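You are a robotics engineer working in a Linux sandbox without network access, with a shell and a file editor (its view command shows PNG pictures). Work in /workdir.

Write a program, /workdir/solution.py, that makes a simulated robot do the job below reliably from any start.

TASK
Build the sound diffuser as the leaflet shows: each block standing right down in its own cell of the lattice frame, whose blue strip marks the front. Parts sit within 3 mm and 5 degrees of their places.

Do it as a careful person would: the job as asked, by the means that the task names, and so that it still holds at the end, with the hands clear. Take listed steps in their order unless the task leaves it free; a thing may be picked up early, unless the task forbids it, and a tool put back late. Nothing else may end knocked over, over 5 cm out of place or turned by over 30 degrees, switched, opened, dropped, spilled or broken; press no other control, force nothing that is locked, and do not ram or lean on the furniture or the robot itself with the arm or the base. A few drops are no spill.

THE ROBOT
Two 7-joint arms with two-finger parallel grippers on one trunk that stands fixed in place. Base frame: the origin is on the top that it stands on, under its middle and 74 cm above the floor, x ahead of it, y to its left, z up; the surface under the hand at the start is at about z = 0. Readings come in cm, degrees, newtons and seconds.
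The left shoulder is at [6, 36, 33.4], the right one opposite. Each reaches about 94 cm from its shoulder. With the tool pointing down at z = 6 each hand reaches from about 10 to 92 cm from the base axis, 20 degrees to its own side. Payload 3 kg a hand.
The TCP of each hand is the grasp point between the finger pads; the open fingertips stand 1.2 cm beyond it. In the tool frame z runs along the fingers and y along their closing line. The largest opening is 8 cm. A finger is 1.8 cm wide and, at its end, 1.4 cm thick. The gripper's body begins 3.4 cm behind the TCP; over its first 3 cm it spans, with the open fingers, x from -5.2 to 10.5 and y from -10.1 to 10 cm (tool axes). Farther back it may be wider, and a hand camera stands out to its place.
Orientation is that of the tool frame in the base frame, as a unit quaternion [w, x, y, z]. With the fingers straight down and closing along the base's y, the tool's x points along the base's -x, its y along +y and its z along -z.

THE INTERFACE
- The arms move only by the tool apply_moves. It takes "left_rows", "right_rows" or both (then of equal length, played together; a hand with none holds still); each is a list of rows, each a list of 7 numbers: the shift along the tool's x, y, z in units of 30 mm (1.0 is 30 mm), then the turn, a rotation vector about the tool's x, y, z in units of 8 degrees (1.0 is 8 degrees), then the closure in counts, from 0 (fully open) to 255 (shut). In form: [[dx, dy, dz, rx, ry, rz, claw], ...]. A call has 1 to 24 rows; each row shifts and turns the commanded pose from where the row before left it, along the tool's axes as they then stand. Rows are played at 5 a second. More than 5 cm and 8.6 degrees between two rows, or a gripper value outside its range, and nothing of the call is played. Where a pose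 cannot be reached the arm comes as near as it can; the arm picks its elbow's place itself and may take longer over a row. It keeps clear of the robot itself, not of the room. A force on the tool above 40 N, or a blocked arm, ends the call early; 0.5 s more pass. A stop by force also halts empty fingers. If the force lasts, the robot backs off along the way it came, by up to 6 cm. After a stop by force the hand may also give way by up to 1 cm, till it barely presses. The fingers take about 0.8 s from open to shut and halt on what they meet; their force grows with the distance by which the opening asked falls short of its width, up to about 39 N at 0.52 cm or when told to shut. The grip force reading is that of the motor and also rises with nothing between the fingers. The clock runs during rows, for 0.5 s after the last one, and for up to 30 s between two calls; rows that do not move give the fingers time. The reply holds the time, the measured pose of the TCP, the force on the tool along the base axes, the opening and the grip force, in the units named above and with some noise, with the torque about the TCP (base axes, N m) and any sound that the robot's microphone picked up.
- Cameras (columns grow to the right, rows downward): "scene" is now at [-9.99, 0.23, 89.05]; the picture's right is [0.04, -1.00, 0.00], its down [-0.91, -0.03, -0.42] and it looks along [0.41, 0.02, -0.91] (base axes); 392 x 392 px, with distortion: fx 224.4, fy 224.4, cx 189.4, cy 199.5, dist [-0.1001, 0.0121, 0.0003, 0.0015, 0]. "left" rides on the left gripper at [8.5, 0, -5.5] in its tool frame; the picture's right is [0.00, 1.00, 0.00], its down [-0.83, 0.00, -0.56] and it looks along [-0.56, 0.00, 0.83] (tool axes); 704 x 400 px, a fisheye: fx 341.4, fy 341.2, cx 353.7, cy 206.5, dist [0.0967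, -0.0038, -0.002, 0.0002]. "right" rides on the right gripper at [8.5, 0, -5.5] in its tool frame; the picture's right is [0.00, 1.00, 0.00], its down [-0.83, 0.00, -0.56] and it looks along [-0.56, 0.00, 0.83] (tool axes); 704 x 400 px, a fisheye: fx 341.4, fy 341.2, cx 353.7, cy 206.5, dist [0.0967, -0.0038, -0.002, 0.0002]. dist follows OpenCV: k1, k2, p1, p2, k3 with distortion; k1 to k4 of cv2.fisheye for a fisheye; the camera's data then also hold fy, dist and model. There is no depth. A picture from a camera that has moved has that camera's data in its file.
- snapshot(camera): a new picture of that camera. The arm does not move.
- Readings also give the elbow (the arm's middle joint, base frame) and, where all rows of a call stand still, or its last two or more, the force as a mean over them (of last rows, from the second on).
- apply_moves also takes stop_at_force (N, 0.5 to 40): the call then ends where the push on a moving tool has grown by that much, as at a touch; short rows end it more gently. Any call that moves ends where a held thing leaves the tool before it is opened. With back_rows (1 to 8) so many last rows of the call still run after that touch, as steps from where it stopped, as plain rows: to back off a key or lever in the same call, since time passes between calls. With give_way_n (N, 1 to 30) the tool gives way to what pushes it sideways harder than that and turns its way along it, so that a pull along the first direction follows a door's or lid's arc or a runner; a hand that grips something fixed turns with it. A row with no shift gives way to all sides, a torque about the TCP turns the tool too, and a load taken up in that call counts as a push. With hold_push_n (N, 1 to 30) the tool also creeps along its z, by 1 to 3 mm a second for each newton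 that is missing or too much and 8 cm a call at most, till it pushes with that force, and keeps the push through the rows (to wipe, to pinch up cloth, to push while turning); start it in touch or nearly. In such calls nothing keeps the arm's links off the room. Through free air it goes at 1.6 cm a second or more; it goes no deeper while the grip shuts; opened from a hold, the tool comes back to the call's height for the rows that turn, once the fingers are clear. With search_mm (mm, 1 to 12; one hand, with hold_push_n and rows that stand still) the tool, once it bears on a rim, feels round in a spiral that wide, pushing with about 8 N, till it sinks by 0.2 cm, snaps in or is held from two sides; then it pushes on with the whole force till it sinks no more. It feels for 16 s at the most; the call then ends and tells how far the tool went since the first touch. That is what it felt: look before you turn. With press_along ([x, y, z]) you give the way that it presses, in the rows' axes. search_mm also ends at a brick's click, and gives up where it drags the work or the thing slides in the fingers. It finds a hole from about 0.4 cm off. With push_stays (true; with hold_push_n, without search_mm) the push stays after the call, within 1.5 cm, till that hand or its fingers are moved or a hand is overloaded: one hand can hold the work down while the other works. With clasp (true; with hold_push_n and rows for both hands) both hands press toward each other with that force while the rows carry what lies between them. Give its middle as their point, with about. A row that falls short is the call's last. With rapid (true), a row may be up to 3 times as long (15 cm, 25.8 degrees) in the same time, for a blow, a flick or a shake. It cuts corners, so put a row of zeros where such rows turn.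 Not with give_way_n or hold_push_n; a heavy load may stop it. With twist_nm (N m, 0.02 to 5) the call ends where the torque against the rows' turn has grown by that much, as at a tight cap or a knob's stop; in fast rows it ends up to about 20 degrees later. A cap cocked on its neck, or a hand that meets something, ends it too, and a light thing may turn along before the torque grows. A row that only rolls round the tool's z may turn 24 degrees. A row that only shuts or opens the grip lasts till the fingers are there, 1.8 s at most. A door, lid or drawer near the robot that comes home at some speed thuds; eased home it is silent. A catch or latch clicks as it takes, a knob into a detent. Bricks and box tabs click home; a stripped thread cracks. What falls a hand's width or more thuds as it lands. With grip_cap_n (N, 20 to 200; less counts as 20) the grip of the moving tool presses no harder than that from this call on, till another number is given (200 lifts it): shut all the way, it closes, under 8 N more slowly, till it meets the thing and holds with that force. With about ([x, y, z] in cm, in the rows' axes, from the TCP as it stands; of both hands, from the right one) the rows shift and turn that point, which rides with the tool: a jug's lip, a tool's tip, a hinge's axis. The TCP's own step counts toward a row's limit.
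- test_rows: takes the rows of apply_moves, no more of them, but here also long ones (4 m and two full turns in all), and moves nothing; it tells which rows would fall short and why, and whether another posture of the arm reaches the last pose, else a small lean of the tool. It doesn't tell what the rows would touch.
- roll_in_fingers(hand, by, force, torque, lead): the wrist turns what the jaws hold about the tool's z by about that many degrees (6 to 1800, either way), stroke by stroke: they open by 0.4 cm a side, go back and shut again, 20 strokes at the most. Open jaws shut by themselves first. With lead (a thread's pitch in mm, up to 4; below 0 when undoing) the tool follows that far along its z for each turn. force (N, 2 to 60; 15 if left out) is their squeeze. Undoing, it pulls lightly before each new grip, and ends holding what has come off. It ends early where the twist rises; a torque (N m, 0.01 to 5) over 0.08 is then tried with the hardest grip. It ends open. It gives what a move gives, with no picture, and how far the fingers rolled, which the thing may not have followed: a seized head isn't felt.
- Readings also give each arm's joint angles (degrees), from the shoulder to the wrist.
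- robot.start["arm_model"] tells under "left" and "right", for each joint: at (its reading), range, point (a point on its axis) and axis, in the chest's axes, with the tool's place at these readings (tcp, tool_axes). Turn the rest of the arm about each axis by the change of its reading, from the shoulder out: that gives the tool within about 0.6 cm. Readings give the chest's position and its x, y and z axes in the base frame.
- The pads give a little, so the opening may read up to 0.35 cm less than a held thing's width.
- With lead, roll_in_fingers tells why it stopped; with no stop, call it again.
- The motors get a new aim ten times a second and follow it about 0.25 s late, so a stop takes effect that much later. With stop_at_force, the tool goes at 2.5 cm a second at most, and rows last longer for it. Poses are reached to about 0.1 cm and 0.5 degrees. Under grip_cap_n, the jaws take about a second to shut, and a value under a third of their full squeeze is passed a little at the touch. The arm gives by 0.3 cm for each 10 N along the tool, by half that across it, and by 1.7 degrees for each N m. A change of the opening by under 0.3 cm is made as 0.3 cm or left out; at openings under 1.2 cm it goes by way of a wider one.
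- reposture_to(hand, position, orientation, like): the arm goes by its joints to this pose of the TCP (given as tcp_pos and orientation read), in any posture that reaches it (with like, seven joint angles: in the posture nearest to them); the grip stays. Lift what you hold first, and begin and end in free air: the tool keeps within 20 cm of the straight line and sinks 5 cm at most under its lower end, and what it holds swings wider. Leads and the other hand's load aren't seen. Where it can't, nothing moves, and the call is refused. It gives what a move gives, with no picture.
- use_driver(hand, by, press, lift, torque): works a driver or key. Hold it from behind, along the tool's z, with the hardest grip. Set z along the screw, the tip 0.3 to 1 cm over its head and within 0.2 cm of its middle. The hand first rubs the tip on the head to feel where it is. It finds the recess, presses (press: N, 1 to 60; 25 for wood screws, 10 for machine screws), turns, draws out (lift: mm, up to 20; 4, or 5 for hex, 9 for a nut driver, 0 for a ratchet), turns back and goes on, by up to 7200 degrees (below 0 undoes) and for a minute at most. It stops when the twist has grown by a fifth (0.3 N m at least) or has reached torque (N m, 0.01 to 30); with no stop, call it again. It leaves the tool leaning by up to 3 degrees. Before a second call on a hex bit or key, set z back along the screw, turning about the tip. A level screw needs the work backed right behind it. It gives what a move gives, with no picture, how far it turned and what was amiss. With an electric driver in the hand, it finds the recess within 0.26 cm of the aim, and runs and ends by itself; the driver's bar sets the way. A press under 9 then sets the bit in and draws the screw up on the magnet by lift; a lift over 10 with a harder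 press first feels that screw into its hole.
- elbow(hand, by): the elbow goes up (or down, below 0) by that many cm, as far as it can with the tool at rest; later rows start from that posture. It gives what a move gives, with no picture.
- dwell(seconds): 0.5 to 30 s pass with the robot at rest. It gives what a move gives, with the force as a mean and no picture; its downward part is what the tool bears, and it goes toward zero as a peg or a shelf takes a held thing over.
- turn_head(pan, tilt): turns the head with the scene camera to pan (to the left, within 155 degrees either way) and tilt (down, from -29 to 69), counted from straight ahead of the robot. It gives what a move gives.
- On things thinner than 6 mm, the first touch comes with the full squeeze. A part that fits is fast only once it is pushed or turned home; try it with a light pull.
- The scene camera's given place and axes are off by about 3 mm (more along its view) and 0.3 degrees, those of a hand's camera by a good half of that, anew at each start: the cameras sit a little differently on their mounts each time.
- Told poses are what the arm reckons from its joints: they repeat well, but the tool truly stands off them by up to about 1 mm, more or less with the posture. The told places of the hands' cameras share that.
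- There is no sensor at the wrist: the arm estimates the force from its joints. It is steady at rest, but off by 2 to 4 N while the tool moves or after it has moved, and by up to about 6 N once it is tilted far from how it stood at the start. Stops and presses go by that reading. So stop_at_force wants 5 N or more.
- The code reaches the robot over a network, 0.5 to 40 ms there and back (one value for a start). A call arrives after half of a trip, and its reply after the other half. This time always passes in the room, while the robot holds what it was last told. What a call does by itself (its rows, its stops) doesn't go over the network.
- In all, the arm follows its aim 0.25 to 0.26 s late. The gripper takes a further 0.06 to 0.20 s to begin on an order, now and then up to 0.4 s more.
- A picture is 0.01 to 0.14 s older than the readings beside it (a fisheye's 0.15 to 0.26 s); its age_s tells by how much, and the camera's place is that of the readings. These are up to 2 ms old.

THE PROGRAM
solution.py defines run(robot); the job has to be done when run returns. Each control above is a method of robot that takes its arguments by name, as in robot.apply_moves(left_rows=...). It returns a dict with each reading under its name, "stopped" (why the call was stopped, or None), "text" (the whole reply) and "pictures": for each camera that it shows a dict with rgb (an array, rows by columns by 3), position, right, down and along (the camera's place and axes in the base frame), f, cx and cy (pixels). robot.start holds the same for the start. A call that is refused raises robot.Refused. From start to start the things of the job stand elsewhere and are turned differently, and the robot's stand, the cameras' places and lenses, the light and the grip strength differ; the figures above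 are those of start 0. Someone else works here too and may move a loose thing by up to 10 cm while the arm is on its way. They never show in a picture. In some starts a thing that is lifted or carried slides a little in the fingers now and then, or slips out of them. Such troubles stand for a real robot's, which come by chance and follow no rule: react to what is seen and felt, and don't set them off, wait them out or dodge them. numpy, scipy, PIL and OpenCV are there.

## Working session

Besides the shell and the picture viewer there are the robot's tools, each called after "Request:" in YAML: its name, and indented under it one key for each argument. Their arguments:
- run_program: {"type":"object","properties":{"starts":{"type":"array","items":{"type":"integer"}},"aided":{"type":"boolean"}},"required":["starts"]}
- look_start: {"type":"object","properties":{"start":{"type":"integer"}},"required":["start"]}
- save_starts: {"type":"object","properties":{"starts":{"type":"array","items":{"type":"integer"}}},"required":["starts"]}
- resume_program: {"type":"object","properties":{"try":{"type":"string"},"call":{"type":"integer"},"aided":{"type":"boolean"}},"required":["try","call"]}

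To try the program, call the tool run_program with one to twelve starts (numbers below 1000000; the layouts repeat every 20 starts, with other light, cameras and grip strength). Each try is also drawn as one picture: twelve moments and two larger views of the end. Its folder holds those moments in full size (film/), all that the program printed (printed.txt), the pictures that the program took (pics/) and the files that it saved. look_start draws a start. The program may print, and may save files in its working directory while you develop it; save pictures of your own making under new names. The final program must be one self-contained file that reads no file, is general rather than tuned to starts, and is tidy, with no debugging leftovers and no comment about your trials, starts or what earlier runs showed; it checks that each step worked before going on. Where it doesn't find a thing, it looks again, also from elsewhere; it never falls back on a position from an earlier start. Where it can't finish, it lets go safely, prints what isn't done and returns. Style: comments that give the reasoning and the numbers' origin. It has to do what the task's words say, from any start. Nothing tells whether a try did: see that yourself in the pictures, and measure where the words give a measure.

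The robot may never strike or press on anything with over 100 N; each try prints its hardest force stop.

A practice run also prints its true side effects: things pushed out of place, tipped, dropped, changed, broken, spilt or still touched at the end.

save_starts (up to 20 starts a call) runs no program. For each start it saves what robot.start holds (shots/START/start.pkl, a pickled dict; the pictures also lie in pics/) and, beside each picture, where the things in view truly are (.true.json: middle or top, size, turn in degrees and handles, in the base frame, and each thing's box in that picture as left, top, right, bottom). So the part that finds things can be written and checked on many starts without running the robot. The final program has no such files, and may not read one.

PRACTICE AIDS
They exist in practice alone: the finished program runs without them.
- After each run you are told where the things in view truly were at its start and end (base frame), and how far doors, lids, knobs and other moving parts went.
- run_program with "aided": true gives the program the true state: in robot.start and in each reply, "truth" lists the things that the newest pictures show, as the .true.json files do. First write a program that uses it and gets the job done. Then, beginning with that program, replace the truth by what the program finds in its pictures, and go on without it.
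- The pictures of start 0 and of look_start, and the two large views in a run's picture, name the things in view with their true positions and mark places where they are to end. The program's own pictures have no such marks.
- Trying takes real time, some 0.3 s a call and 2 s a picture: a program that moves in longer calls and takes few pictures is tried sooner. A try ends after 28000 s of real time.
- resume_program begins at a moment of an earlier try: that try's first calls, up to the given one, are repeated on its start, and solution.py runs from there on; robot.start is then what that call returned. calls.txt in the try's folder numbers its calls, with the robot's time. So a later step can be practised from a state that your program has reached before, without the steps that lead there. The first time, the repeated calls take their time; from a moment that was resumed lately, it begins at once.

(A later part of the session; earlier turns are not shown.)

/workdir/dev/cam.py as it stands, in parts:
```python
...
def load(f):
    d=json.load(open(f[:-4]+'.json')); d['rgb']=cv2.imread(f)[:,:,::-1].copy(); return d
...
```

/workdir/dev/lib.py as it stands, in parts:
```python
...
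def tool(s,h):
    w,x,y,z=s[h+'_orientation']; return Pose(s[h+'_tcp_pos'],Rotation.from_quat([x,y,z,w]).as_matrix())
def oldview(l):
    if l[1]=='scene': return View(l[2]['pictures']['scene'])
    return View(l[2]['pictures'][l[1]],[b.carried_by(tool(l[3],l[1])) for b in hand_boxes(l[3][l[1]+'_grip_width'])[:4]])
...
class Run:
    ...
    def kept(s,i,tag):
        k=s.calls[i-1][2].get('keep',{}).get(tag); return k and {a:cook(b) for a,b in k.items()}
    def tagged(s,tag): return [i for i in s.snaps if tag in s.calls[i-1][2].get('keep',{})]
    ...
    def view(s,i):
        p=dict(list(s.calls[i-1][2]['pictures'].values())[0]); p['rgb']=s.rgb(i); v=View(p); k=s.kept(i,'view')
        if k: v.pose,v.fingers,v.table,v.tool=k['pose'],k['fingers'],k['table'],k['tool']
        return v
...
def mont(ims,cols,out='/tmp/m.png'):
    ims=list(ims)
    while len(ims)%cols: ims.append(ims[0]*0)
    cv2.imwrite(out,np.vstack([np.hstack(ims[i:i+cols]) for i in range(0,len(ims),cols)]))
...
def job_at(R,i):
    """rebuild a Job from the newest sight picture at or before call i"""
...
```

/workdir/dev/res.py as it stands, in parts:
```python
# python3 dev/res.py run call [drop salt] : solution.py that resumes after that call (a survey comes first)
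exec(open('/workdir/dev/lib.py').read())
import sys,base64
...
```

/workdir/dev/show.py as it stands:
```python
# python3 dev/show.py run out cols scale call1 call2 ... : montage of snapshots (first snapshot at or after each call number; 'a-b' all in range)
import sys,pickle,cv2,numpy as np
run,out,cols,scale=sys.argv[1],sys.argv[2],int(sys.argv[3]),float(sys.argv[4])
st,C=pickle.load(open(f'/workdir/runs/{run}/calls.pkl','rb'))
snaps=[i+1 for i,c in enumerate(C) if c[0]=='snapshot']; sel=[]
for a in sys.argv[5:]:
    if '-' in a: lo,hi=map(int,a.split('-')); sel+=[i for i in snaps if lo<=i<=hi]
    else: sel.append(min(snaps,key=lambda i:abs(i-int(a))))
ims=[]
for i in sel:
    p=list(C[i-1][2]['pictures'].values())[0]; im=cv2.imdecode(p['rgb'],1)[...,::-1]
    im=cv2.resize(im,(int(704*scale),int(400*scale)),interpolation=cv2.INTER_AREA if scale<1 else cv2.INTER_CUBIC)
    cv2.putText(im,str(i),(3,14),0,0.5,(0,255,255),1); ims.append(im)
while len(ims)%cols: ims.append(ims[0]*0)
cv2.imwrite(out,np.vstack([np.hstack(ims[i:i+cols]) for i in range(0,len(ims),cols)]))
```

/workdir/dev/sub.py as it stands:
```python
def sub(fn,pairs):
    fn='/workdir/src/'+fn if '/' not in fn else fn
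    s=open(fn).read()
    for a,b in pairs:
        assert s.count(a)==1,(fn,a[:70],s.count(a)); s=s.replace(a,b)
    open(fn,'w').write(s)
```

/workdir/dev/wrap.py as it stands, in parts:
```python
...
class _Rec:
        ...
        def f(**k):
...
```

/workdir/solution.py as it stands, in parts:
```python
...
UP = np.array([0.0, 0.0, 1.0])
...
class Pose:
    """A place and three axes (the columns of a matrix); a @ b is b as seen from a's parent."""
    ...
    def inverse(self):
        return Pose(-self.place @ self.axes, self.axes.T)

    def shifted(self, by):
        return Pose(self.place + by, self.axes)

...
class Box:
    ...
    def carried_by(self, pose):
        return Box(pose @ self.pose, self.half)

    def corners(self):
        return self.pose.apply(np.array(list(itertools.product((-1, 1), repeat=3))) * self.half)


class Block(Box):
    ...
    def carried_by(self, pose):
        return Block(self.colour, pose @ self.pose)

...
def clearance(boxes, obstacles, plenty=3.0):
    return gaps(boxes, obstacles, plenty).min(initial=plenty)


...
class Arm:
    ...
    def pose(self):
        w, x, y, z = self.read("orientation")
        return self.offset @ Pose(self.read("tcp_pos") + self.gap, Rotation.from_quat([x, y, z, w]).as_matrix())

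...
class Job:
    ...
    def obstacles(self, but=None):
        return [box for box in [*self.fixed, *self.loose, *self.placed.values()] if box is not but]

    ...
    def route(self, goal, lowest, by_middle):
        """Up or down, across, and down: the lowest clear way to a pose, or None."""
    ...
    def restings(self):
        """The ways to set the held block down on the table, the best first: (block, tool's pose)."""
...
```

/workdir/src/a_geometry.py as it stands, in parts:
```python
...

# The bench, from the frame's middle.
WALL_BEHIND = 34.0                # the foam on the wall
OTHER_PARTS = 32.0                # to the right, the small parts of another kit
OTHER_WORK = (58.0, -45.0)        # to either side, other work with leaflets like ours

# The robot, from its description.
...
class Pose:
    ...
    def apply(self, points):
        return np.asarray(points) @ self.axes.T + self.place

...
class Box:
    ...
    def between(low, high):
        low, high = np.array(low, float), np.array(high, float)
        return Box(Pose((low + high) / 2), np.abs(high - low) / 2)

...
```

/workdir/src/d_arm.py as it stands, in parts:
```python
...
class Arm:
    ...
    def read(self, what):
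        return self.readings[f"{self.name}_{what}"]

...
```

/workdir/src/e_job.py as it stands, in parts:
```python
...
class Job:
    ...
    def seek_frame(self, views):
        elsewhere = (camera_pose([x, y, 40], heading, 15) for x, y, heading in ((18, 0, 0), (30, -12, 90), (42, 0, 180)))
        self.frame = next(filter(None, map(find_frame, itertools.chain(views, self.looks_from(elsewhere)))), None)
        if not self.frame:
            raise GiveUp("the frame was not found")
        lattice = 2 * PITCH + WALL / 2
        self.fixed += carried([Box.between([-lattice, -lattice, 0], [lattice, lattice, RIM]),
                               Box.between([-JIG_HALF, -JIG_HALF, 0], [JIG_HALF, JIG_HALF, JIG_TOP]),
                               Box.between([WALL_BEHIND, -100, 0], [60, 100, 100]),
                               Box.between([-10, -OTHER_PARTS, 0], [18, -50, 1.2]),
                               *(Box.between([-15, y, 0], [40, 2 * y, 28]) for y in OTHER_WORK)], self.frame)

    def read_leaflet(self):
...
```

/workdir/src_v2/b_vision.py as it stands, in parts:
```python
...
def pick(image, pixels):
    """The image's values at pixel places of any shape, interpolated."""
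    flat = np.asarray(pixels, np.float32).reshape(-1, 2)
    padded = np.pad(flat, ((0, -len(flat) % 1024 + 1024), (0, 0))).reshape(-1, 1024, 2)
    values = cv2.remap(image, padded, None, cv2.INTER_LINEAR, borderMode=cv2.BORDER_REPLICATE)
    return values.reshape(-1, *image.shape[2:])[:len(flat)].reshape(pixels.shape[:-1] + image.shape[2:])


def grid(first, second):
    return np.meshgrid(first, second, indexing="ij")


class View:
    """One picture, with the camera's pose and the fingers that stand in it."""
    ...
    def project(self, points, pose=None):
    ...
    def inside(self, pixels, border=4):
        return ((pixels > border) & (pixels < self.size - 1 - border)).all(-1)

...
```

```bash
cd /workdir; grep -a "choose\|hunt\|aside\|down \|SOUND\|placed" runs/022_start10/notes.txt | cut -c1-170; n=$(grep -an "choose.*\] in_way" runs/022_start10/notes.txt | head -1 | cut -d: -f1); sed -n "$((n+9)),$((n+14))p" runs/022_start10/notes.txt | cut -c1-150; n=$(grep -an "choose.*\] in_way" runs/021_start11/notes.txt | sed -n 2p | cut -d: -f1); sed -n "$((n+9)),$((n+15))p" runs/021_start11/notes.txt | cut -c1-150;  python3 dev/show.py 021_start11 /tmp/m.png 3 0.75 65 69 130 143 148 209
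```

```text
 56 2192.1 hunt black [44. 21.  6.] [44.96 20.18  2.05] lean 88.50 q 0.00 3
 76 2221.2 hunt black [36.  1. 12.] [36.68  0.46  7.75] lean 0.60 q 0.61 3
 79 2238.2 choose left black [44.87 20.15  1.99] 0 tilt 15 depth 5.95 1.20 merit 5.13 ASIDE [-11.3   11.33] in_way 0 failed 0
130 2305.4 hunt black [33. 32.  5.] [33.67 31.44  2.02] lean 90.00 q 0.74 3
135 2326.6 choose left black [33.67 31.44  2.02] -77 tilt 30 depth 1.50 5.60 merit -3.00 ASIDE  in_way 0 failed 0
150 2346.7 aside [36. 27.  6.] 0 -120 60 failed 0
157 2359.0 down [-0.02 -0.    0.21]
164 2367.2 choose left black [36.04 26.86  6.08] -25 tilt 0 depth 2.00 5.60 merit 1.47 cell  in_way 0 failed 0
195 2410.7 placed [-0.    0.03  0.51] 0.73 0.95
 90 2253.2 move left [44.85 20.2   6.87] 0 err [ 0.23  0.33 -0.13] [-0.02 -0.03 -0.04] [-0.7, -0.2, 1.3] 1.20 None
 91 2255.3 move left [44.85 20.2   4.57] 0 err [ 0.01 -0.47  7.67] [ 0.27 -0.03  0.38] [-0.9, 0.1, 1.2] 1.20 stopped in row 8 (left hand): the force o
 92 2256.0 move left [44.85 20.15  5.04] 0 err [-0.   0.   2.9] [ 0.   -0.13 -0.  ] [-3.8, 1.4, 9.7] 1.17 None
 93 2263.0 move left [33.55 31.48  5.33] 0 err [-0.12  0.21  0.24] [-0.11 -0.    0.01] [0.7, -2.4, 7.7] 1.20 None
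 94 2263.9 move left [33.54 31.5   9.56] 0 err [-0.66  0.09 -1.6 ] [ 0.21  0.11 -0.14] [0.5, 0.3, -0.3] 1.20 None
 95 2265.9 move left [33.47 31.51 33.  ] 0 err [0.02 0.84 0.06] [ 0.02 -0.11  0.11] [0.0, 0.2, -0.4] 1.20 None
149 1530.4 move right [49.32 -9.09  7.39] 0 err [ 0.22 -0.24  0.31] [ 0.03 -0.18 -0.08] [0.3, -2.1, -0.7] 1.22 None
150 1532.7 move right [49.32 -9.09  5.09] 0 err [0.23 0.25 5.41] [0.04 0.29 0.39] [0.7, -0.9, 0.7] 1.22 stopped in row 8 (right hand): the force on th
151 1533.5 move right [49.34 -9.07  5.33] 0 err [0.2 0.1 2.9] [-0.03  0.   -0.11] [-2.1, -2.3, 8.1] 1.22 None
152 1542.0 move right [ 49.25 -29.06   5.62] 0 err [-0.18 -0.3  -1.52] [-0.19 -0.    0.17] [0.3, -0.4, -0.2] 1.22 None
153 1543.0 move right [ 49.23 -29.09   9.67] 0 err [-0.61  0.52  0.6 ] [ 0.   -0.11  0.  ] [-0.8, -0.7, 0.2] 1.22 None
154 1544.9 move right [ 49.17 -29.04  33.  ] 0 err [-0.44  0.2  -0.14] [0. 0. 0.] [0.8, -0.7, -0.4] 1.22 None
155 1546.0 move right [ 38.96 -29.02  32.99] 0 err [ 0.18  0.1  -0.52] [0. 0. 0.] [1.1, -0.6, -0.8] 1.22 None
```

View /tmp/m.png

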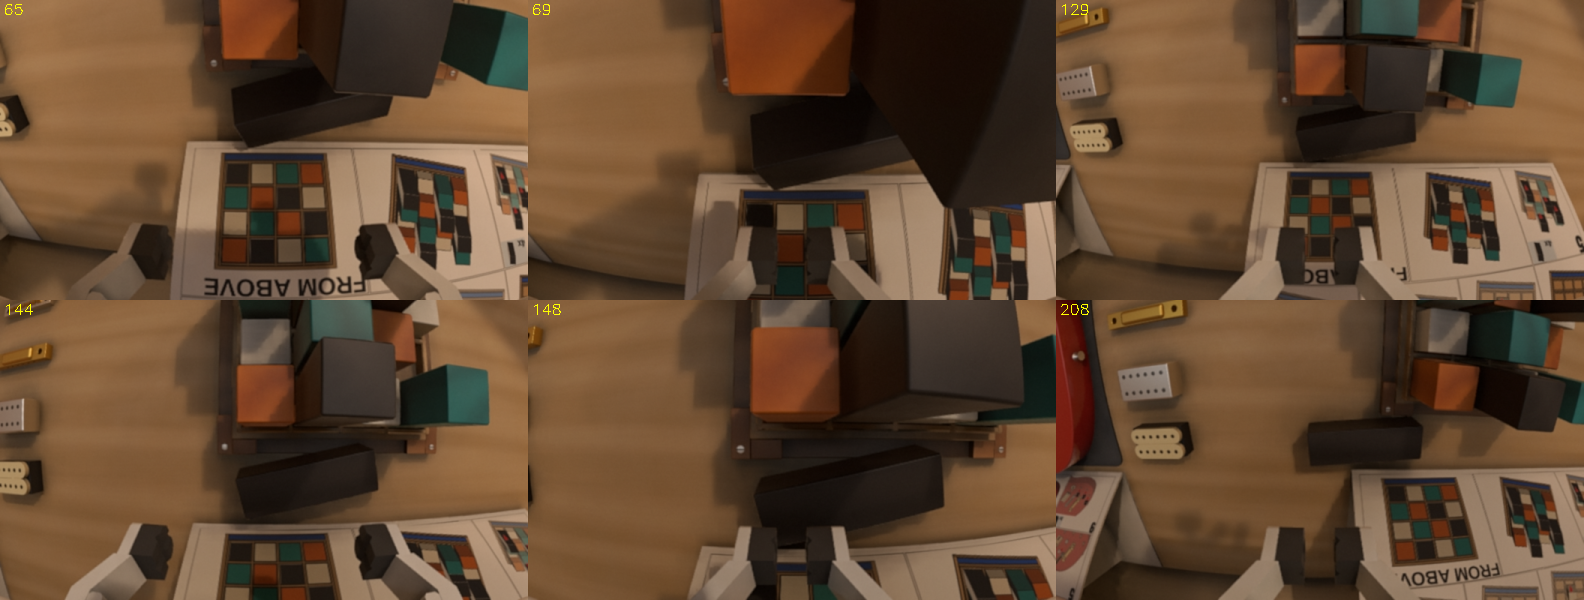

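```bash
cd /workdir; cat > /tmp/a.py <<'E'
exec(open('/workdir/dev/lib.py').read())
ims=[]
for s,name in ((11,'020_start11'),(9,'019_start9'),(1,'019_start1'),(7,'019_start7')):
    R=Run(name); f=R.kept(R.tagged('placed')[0],'placed')['frame']
    st=pickle.load(open(f'/workdir/shots/{s}/start.pkl','rb')); v=View(st['pictures']['scene']); rgb=np.asarray(st['pictures']['scene']['rgb'])[...,::-1].copy()
    x,y=grid(np.arange(45,-35,-0.25),np.arange(100,-100,-0.25)); P=f.apply(np.stack([x,y,0*x],-1))
    im=pick(rgb,v.project(P))*v.inside(v.project(P))[...,None]; im=np.ascontiguousarray(im.astype(np.uint8))
    for a in range(-20,45,20): cv2.line(im,(0,int((45-a)*4)),(800,int((45-a)*4)),(0,255,0),1); cv2.putText(im,str(a),(0,int((45-a)*4)),0,0.4,(0,255,255))
    for a in range(-80,100,20): cv2.line(im,(int((100-a)*4),0),(int((100-a)*4),400),(0,255,0),1); cv2.putText(im,str(a),(int((100-a)*4),10),0,0.4,(0,255,255))
    ims.append(im)
mont(ims,2)
E
python3 /tmp/a.py
```

```text
(no output)
```

View /tmp/m.png

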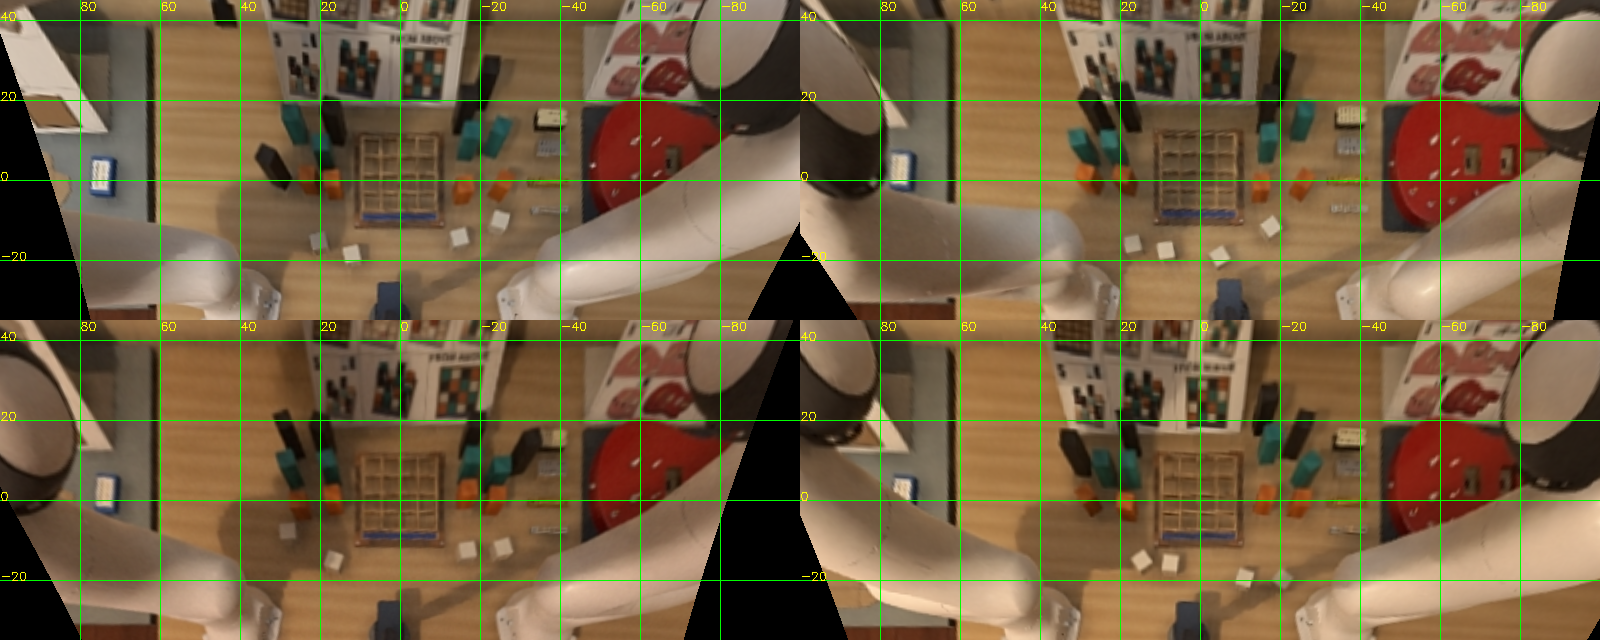

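```bash
cd /workdir; cat > /tmp/e.py <<'E'
exec(open('/workdir/dev/sub.py').read())
sub('a_geometry.py',[
('''# The bench, from the frame's middle.
WALL_BEHIND = 34.0                # the foam on the wall
OTHER_PARTS = 32.0                # to the right, the small parts of another kit
OTHER_WORK = (58.0, -45.0)        # to either side, other work with leaflets like ours
''','''# What the hand keeps off, as opposite corners of boxes, measured from the frame's middle.
SURROUNDINGS = (((34, -100, 0), (60, 100, 100)),      # the wall behind the bench, with its foam
                ((-10, -45, 0), (18, -32, 1.2)),      # on the right, another kit's small parts,
                ((-13, -100, 0), (19, -45, 7)),       # its body
                ((19, -100, 0), (34, -45, 28)))       # and its leaflet
'''),
])
sub('e_job.py',[
('''                               Box.between([WALL_BEHIND, -100, 0], [60, 100, 100]),
                               Box.between([-10, -OTHER_PARTS, 0], [18, -50, 1.2]),
                               *(Box.between([-15, y, 0], [40, 2 * y, 28]) for y in OTHER_WORK)], self.frame)
''','''                               *itertools.starmap(Box.between, SURROUNDINGS)], self.frame)
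'''),
])
E
python3 /tmp/e.py; grep -a "^4[0-9][0-9] " runs/020_start16/notes.txt | cut -c1-130 | grep -a "choose\|TROU\|FAKE\|hunt\|placed"; python3 dev/res.py 020_start16 453
```

```text
411  570.3 FAKEDROP white [13.6  -0.04 15.44]
414  573.9 TROUBLE fake slip
453  616.5 hunt white [12.  2.  4.] [12.3   1.6   1.89] lean 89.41 q 0.61 3
453  616.5 TROUBLE no white block can be taken
472  652.3 TROUBLE no white block can be taken
490  673.2 TROUBLE no white block can be taken
left 8.7105491122609e-20
right 1.0130615454832661e-20
```

Request:
resume_program:
  try: "020_start16"
  call: 453
  aided: true

```text
start 16: the program ran to its end; ended at 1071 s after 299 calls; force stops 0; side effects: none; picture: runs/023_start16/film.png
truly, at the start (base frame, cm): white block middle [18.8, 25.4, 2.3], turned -107.0 degrees; white block middle [12.8, 5.5, 2.3], turned -54.0 degrees; white block middle [8.2, -5.3, 2.3], turned -86.0 degrees; white block middle [21.4, -18.7, 2.3], turned -92.0 degrees; orange block middle [26.4, 25.1, 3.5], turned -80.0 degrees; orange block middle [26.5, 18.9, 3.5], turned -100.0 degrees; orange block middle [27.2, -13.1, 3.5], turned -88.0 degrees; orange block middle [27.4, -24.1, 3.5], turned -105.0 degrees; teal block middle [34.2, 24.3, 4.8], turned -70.0 degrees; teal block middle [33.7, 18.2, 4.8], turned -94.0 degrees; teal block middle [34.1, -13.3, 4.8], turned -89.0 degrees; teal block middle [34.0, -24.2, 4.8], turned -73.0 degrees; black block middle [42.9, 27.9, 6.0], turned -120.0 degrees; black block middle [40.7, 20.8, 6.0], turned -83.0 degrees; black block middle [41.8, -13.3, 6.0], turned -86.0 degrees; black block middle [41.5, -23.2, 6.0], turned -70.0 degrees
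truly, at the end (base frame, cm): white block middle [36.7, 4.8, 3.8], turned -180.0 degrees; white block middle [21.8, 28.3, 2.2], turned -17.0 degrees; white block middle [8.0, -5.5, 2.3], turned -81.0 degrees; white block middle [23.5, 0.4, 3.8], turned 0.0 degrees; orange block middle [26.8, 14.8, 3.4], turned -140.0 degrees; orange block middle [27.2, -13.1, 3.5], turned -88.0 degrees; orange block middle [27.4, -24.1, 3.5], turned -105.0 degrees; teal block middle [34.2, 24.3, 4.8], turned -70.0 degrees; teal block middle [33.7, 18.2, 4.8], turned -94.0 degrees; teal block middle [34.1, -13.3, 4.8], turned -89.0 degrees; black block middle [42.9, 27.9, 6.0], turned -120.0 degrees; black block middle [40.7, 20.8, 6.0], turned -83.0 degrees; black block middle [41.8, -13.3, 6.0], turned -86.0 degrees; black block middle [41.5, -23.2, 6.0], turned -70.0 degrees; lattice frame middle [29.6, 2.6, 1.8], turned -90.0 degrees; master disk middle [30.5, 75.0, 0.9], turned -4.0 degrees
Not done (there is no spot to set the block down). Blocks that are not in their cells: white, white, orange, orange, orange, orange, teal, teal, teal, teal, black, black, black, black.
The right hand could not be drawn back (the block slipped out of the fingers).
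cpu 103 robot 1071 calls 299 troubles 15 drops 0 slid 0
```

```bash
cd /workdir; grep -a "choose\|hunt\|aside\|down \|SOUND\|placed\|TROU\|gone\|measure\|REFU" runs/023_start16/notes.txt | cut -c1-170 | head -50; tail -12 runs/023_start16/notes.txt | cut -c1-170
```

```text
 19  637.1 gone white [12.38 -3.52  1.76] 0.00
 39  659.3 hunt white [12.  2.  3.] [12.24  1.63  1.93] lean 88.93 q 0.62 3
 45  681.8 choose right white [12.24  1.63  1.93] 45 tilt 30 depth 2.18 1.20 merit 3.09 ASIDE [-3.11 11.59] in_way 0 failed 1
100  757.6 hunt white [ 9. 13.  4.] [ 9.17 13.2   1.98] lean 88.82 q 0.69 3
103  774.5 choose right white [ 9.17 13.2   1.98] 132 tilt 19 depth 1.50 5.60 merit -4.14 ASIDE  in_way 0 failed 0
119  794.7 aside [12.  12.   1.9] 90 90 18 failed 0
124  799.4 measure  [-0.98  0.01  0.43] chg [-0.35 -0.21 -0.64] [ 0.07 -0.55 -0.12] 0.84
126  805.5 down [-0.08  0.04  0.07]
133  812.9 choose right white [11.91 11.98  1.87] 90 tilt 18 depth 1.50 5.60 merit -4.10 ASIDE  in_way 0 failed 0
148  831.6 aside [12.  12.   1.9] 90 90 18 failed 0
152  834.5 measure  [-0.92  0.02  0.43] chg [ 0.61 -0.32 -1.47] [-0.1   0.51 -0.12] 0.77
154  842.1 down [0.01 0.04 0.09]
161  850.3 choose right white [11.99 12.05  1.86] -90 tilt 18 depth 2.25 5.60 merit -4.58 ASIDE  in_way 0 failed 0
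177  873.0 aside [12.  12.   1.9] 90 -120 18 failed 0
182  877.2 measure  [0.27 0.02 0.53] chg [ 0.28 -0.57 -2.17] [-0.24 -0.43 -0.07] 0.89
184  883.0 down [-0.03 -0.02  0.21]
191  892.7 choose right white [12.01 12.    2.02] -120 tilt 30 depth 1.50 5.60 merit -3.22 ASIDE  in_way 0 failed 0
202  910.2 TROUBLE the block is not where it was
242  964.3 hunt white [14. 18.  4.] [13.91 18.55  1.98] lean 89.73 q 0.66 3
245  977.8 choose right white [13.91 18.55  1.98] 58 tilt 6 depth 1.50 5.60 merit -3.72 ASIDE  in_way 0 failed 0
259  996.4 TROUBLE there is no spot to set the block down
262  998.8 measure  [ 0.72 -0.02  0.64] chg [-1.15 -0.17 -0.  ] [ 0.23 -0.27 -0.15] 0.87
262  998.8 TROUBLE there is no spot to set the block down
265 1002.9 measure  [ 0.72 -0.02  0.67] chg [-0.01  0.05  0.27] [-0.06  0.46  0.05] 0.87
265 1002.9 TROUBLE there is no spot to set the block down
268 1007.5 measure  [ 0.72 -0.02  0.65] chg [-0.02 -0.   -0.19] [-0.03 -0.07  0.05] 0.83
268 1007.5 TROUBLE there is no spot to set the block down
271 1011.8 measure  [ 0.7  -0.02  0.67] chg [-0.22  0.01  0.19] [-0.08  0.08  0.03] 0.82
271 1011.8 TROUBLE there is no spot to set the block down
274 1016.4 measure  [ 0.69 -0.02  0.68] chg [-0.06 -0.01  0.08] [-0.05  0.12  0.03] 0.76
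274 1016.4 TROUBLE there is no spot to set the block down
277 1021.3 measure  [ 0.69 -0.02  0.68] chg [ 0.    0.02 -0.02] [-0.08 -0.11 -0.01] 0.77
277 1021.3 TROUBLE there is no spot to set the block down
280 1025.9 measure  [ 0.71 -0.02  0.68] chg [ 0.13 -0.03 -0.01] [-0.08 -0.02 -0.  ] 0.73
280 1025.9 TROUBLE there is no spot to set the block down
283 1032.4 measure  [ 0.71 -0.02  0.68] chg [-0.    0.01  0.07] [-0.06  0.01 -0.01] 0.73
283 1032.4 TROUBLE there is no spot to set the block down
286 1037.1 measure  [ 0.72 -0.02  0.67] chg [ 0.13 -0.02 -0.17] [-0.   -0.15 -0.02] 0.72
286 1037.1 TROUBLE there is no spot to set the block down
289 1043.4 measure  [ 0.72 -0.01  0.67] chg [-0.02  0.14  0.07] [-0.07 -0.08  0.05] 0.76
289 1043.4 TROUBLE there is no spot to set the block down
292 1048.6 measure  [ 0.73 -0.02  0.66] chg [ 0.11 -0.08 -0.08] [ 0.06 -0.08 -0.01] 0.77
292 1048.6 TROUBLE there is no spot to set the block down
295 1053.2 measure  [ 0.72 -0.02  0.67] chg [-0.03 -0.08  0.03] [ 0.13  0.13 -0.04] 0.75
295 1053.2 TROUBLE there is no spot to set the block down
298 1058.2 measure  [ 0.75 -0.01  0.63] chg [ 0.29  0.12 -0.34] [ 0.21 -1.85  0.08] 0.81
298 1058.2 TROUBLE there is no spot to set the block down
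299 1071.0 move right [14.15 19.08  1.2 ] 58 err [ -0.32   0.15 208.98] [0. 0. 0.] [1.2, 1.3, 0.8] 2.11 stopped in row 24 (right hand): the held thing left the tool; the 
289 1043.4 measure  [ 0.72 -0.01  0.67] chg [-0.02  0.14  0.07] [-0.07 -0.08  0.05] 0.76
289 1043.4 TROUBLE there is no spot to set the block down
290 1047.5 move right [14.18 19.08 39.95] 58 err [ 0.2  -0.11  0.5 ] [0. 0. 0.] [1.0, 1.3, 0.0] 3.75 None
292 1048.6 measure  [ 0.73 -0.02  0.66] chg [ 0.11 -0.08 -0.08] [ 0.06 -0.08 -0.01] 0.77
292 1048.6 TROUBLE there is no spot to set the block down
293 1052.1 move right [14.18 19.08 42.98] 58 err [-0.1  -0.11  0.4 ] [0.1  0.06 0.01] [-0.1, 0.4, -0.3] 3.75 None
295 1053.2 measure  [ 0.72 -0.02  0.67] chg [-0.03 -0.08  0.03] [ 0.13  0.13 -0.04] 0.75
295 1053.2 TROUBLE there is no spot to set the block down
296 1057.1 move right [14.19 19.08 45.95] 58 err [ 0.1  -0.51  0.4 ] [0. 0. 0.] [-0.4, 0.6, -1.8] 3.75 None
298 1058.2 measure  [ 0.75 -0.01  0.63] chg [ 0.29  0.12 -0.34] [ 0.21 -1.85  0.08] 0.81
298 1058.2 TROUBLE there is no spot to set the block down
299 1071.0 move right [14.15 19.08  1.2 ] 58 err [ -0.32   0.15 208.98] [0. 0. 0.] [1.2, 1.3, 0.8] 2.11 stopped in row 24 (right hand): the held thing left the tool; the 
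```

View /workdir/runs/023_start16/film.png

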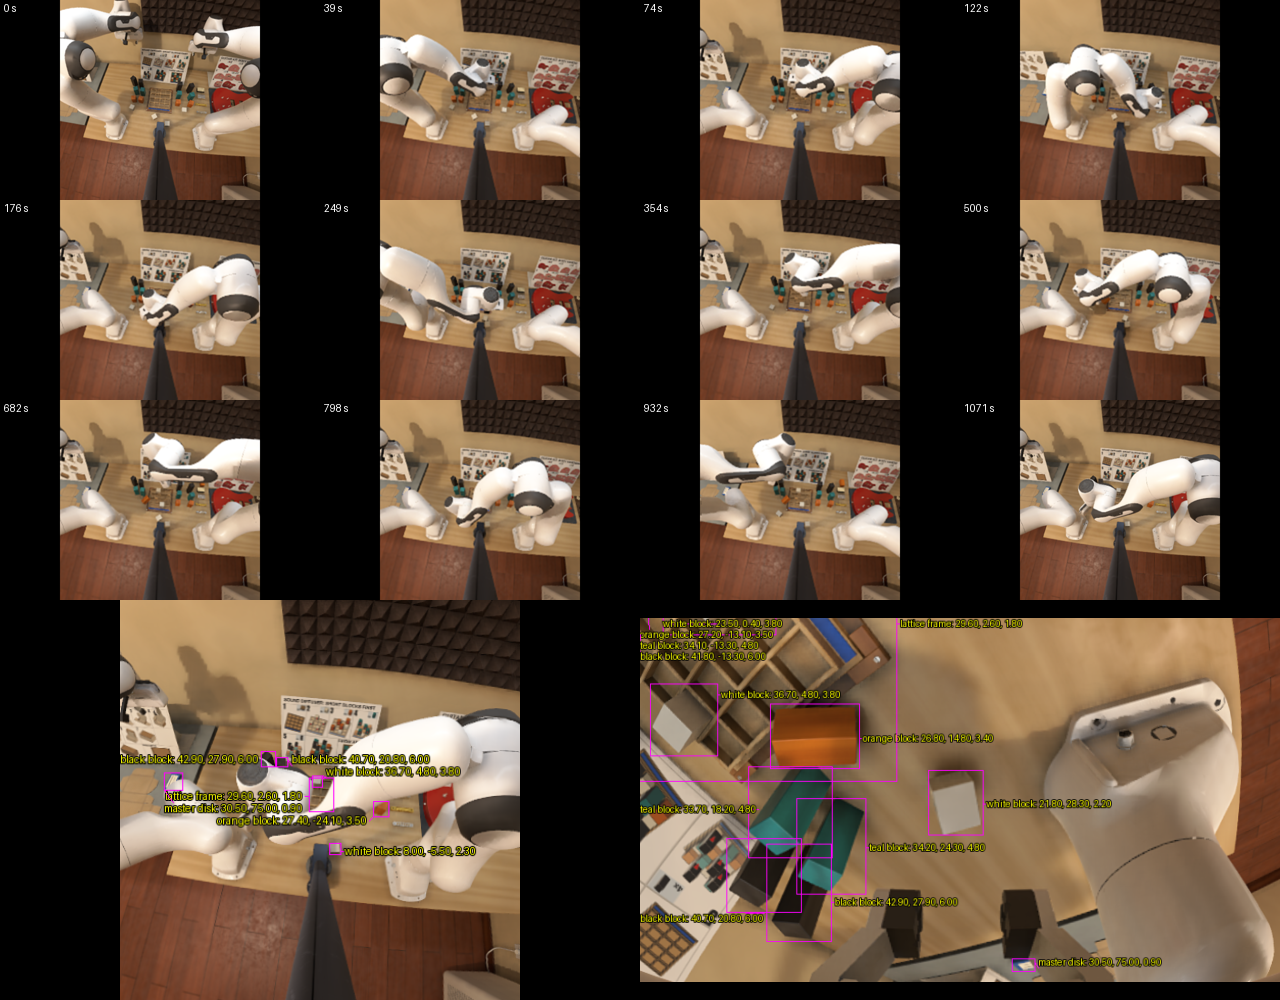

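```bash
cd /workdir; cat > /tmp/a.py <<'E'
exec(open('/workdir/dev/lib.py').read())
import re,base64
R=Run('023_start16'); j,b=job_at(R,259); j.loose.remove(b)
S=pickle.loads(base64.b64decode(re.search(r"b64decode\(b'(.*?)'",open('/workdir/runs/023_start16/solution.py').read()).group(1))); j.spots=S['spots']
j.arm=j.arms[1]; j.arm.readings=R.calls[258][2] if 'right_tcp_pos' in R.calls[258][2] else None; k=R.kept(262,'measure'); v=R.view(262); j.held=k['block'].carried_by(v.tool.inverse())
print(len(j.spots),j.arm.pose.place)
L=list(j.restings()); print(len(L))
for bl,p in L[:4]: print(bl.pose.place,round(bl.lean),round(p.heading),round(p.tilt),[j.route(p.shifted(UP*3),lo,m) is not None for lo,m in ((0,0),(0,1),(30,0))])
ob=j.obstacles(); worth=[clearance([Box(Pose(s+UP),[1,1,1])],ob,11.0)/4-max(0,abs(np.hypot(*(s-j.arm.shoulder)[:2])-43.5)-11.5)/5 for s in j.spots]
print([(j.spots[i][:2].astype(int).tolist(),round(float(worth[i]),1)) for i in np.argsort(worth)[::-1][:50:3]])
im=np.full((560,800,3),255,np.uint8); px=lambda p:(int(400-p[1]*7),int(480-p[0]*7))
for o in ob:
    h=cv2.convexHull(np.array([px(c) for c in o.corners()])); cv2.polylines(im,[h],True,(0,0,255) if isinstance(o,Block) else (0,0,0))
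for s,w in zip(j.spots,worth): cv2.circle(im,px(s),int(max(1,3+2*w)),(0,160,0),-1)
cv2.imwrite('/tmp/m.png',im)
E
python3 /tmp/a.py | cut -c1-500; grep -a "^2[4-5][0-9] " runs/023_start16/notes.txt | cut -c1-200 | tail -8
```

```text
263 [14.37 19.25  6.8 ]
0
[([12, 3], 1.3), ([12, 12], 1.3), ([45, -6], 0.6), ([15, -3], 0.5), ([15, 6], 0.5), ([45, 3], 0.5), ([42, -18], 0.4), ([48, -27], 0.4), ([45, -9], 0.3), ([21, 18], 0.2), ([45, -12], 0.1), ([45, -15], 0.1), ([36, -21], -0.0), ([39, -21], -0.0), ([39, -12], -0.1), ([36, -27], -0.1), ([48, -12], -0.1)]
252  985.6 grip 5.60 5.55 0.00 [0.1, 1.9, 0.4] None
253  989.9 move right [14.27 19.22  6.96] 59 err [-0.86  0.38  0.64] [0.12 0.11 0.33] [-1.3, -0.5, 0.6] 5.55 None
255  991.0 sight [0.05 0.13 0.54] [ 0.34 -0.12 -0.58] 0.98
256  991.8 move right [14.28 19.23  6.52] 58 err [ 0.02  0.43 -0.31] [-0.19  0.27  0.08] [-0.8, 1.4, 0.8] 5.55 None
257  993.8 move right [14.32 19.2   2.82] 58 err [ 0.06  0.16 -0.81] [ 0.09  0.04 -0.28] [0.1, -0.4, 0.6] 5.55 None
258  995.4 grip 0 3.75 28.00 [-0.1, -0.4, 0.5] None
259  996.4 move right [14.29 19.24  6.95] 58 err [ 0.11 -0.96  0.  ] [ 0.    0.01 -0.16] [-0.9, 2.0, 0.9] 3.75 None
259  996.4 TROUBLE there is no spot to set the block down
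```

View /tmp/m.png

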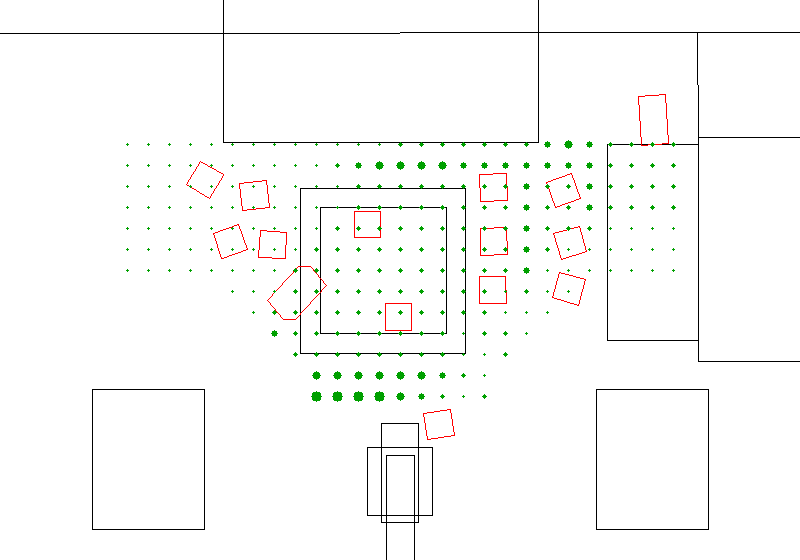

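```bash
cd /workdir; cat dev/layouts.py; python3 - <<'E'
exec(open('/workdir/dev/lib.py').read())
import os
seen={}
for r in sorted(glob.glob('/workdir/runs/01[5-9]_*')+glob.glob('/workdir/runs/020_*')):
    n=os.path.basename(r); s=int(n.split('start')[1])%20
    try:
        R=Run(n); j,b=job_at(R,R.tagged('sight')[0]); sh=j.fixed[-1]; seen[s]=(j.frame.place.round(1).tolist(),(j.frame.inverse()@sh.pose).place.round(1).tolist(),round(float(sh.pose.heading)),len(j.loose))
    except Exception as e: pass
for s in sorted(seen): print(s,seen[s])
E
```

```text
exec(open('/workdir/dev/lib.py').read())
def layout(s):
    out={}
    for c in ('scene','left','right'):
        for t in json.load(open(f'/workdir/shots/{s}/pics/000_{c}.true.json'))['things']:
            if t['name'].endswith('block'): out[tuple(t['centre'][:2])]=Block.standing(t['name'].split()[0],np.array([*t['centre'][:2],0.]),t['yaw'])
    return list(out.values())
if __name__=='__main__':
    ims=[];K=4.2
    COL=dict(white=(255,255,255),orange=(0,130,255),teal=(160,160,0),black=(0,0,0))
    for s in range(20):
        im=np.full((int(66*K),int(90*K),3),(120,160,190),np.uint8); P=lambda p:np.array([(45-p[1])*K,(58-p[0])*K])
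        bl=layout(s)
        for b in bl: cv2.fillConvexPoly(im,np.array([P(b.pose.apply([x,y,0])) for x,y in((1.9,1.9),(1.9,-1.9),(-1.9,-1.9),(-1.9,1.9))]).astype(np.int32),COL[b.colour])
        for sd in (1,-1):
            cv2.circle(im,P([6,36*sd]).astype(int).tolist(),int(28*K),(0,0,200),1); cv2.rectangle(im,P([-7,28*sd]).astype(int).tolist(),P([13,44*sd]).astype(int).tolist(),(90,90,90),1)
        cv2.rectangle(im,P([-6,-3]).astype(int).tolist(),P([8.3,3]).astype(int).tolist(),(90,90,90),-1)
        cv2.putText(im,f'{s} n={len(bl)}',(3,14),0,0.5,(0,0,0),1); cv2.rectangle(im,(0,0),(im.shape[1]-1,im.shape[0]-1),(0,0,0),1); ims.append(im)
    mont(ims,5)
0 ([24.8, 2.7, 0.0], [35.6, -0.5, 9.2], 0, 16)
1 ([35.1, -2.6, 0.0], [34.6, -0.1, 9.2], 0, 16)
2 ([35.1, -2.5, 0.0], [33.1, 5.6, 9.2], 5, 16)
3 ([35.0, -2.7, 0.0], [33.1, 5.9, 9.2], -5, 16)
4 ([35.1, 2.2, 0.0], [32.0, 7.3, 9.2], 5, 16)
5 ([34.7, -2.5, 0.0], [32.6, 9.5, 9.2], 0, 16)
6 ([34.7, -7.2, 0.0], [32.9, 2.8, 9.2], -5, 16)
7 ([34.9, -2.5, 0.0], [31.6, 11.2, 9.2], 0, 16)
8 ([35.1, -2.3, 0.0], [33.6, -0.7, 9.2], 0, 16)
9 ([34.9, 7.7, 0.0], [32.6, 7.4, 9.2], 0, 16)
10 ([30.1, 2.7, 0.0], [33.6, 8.5, 9.2], 0, 16)
11 ([35.1, -2.2, 0.0], [33.6, 7.4, 9.2], 0, 16)
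12 ([34.7, -2.5, 0.0], [33.2, -4.6, 9.2], -5, 16)
16 ([29.9, 2.4, 0.0], [33.6, 0.3, 9.2], 0, 16)
```

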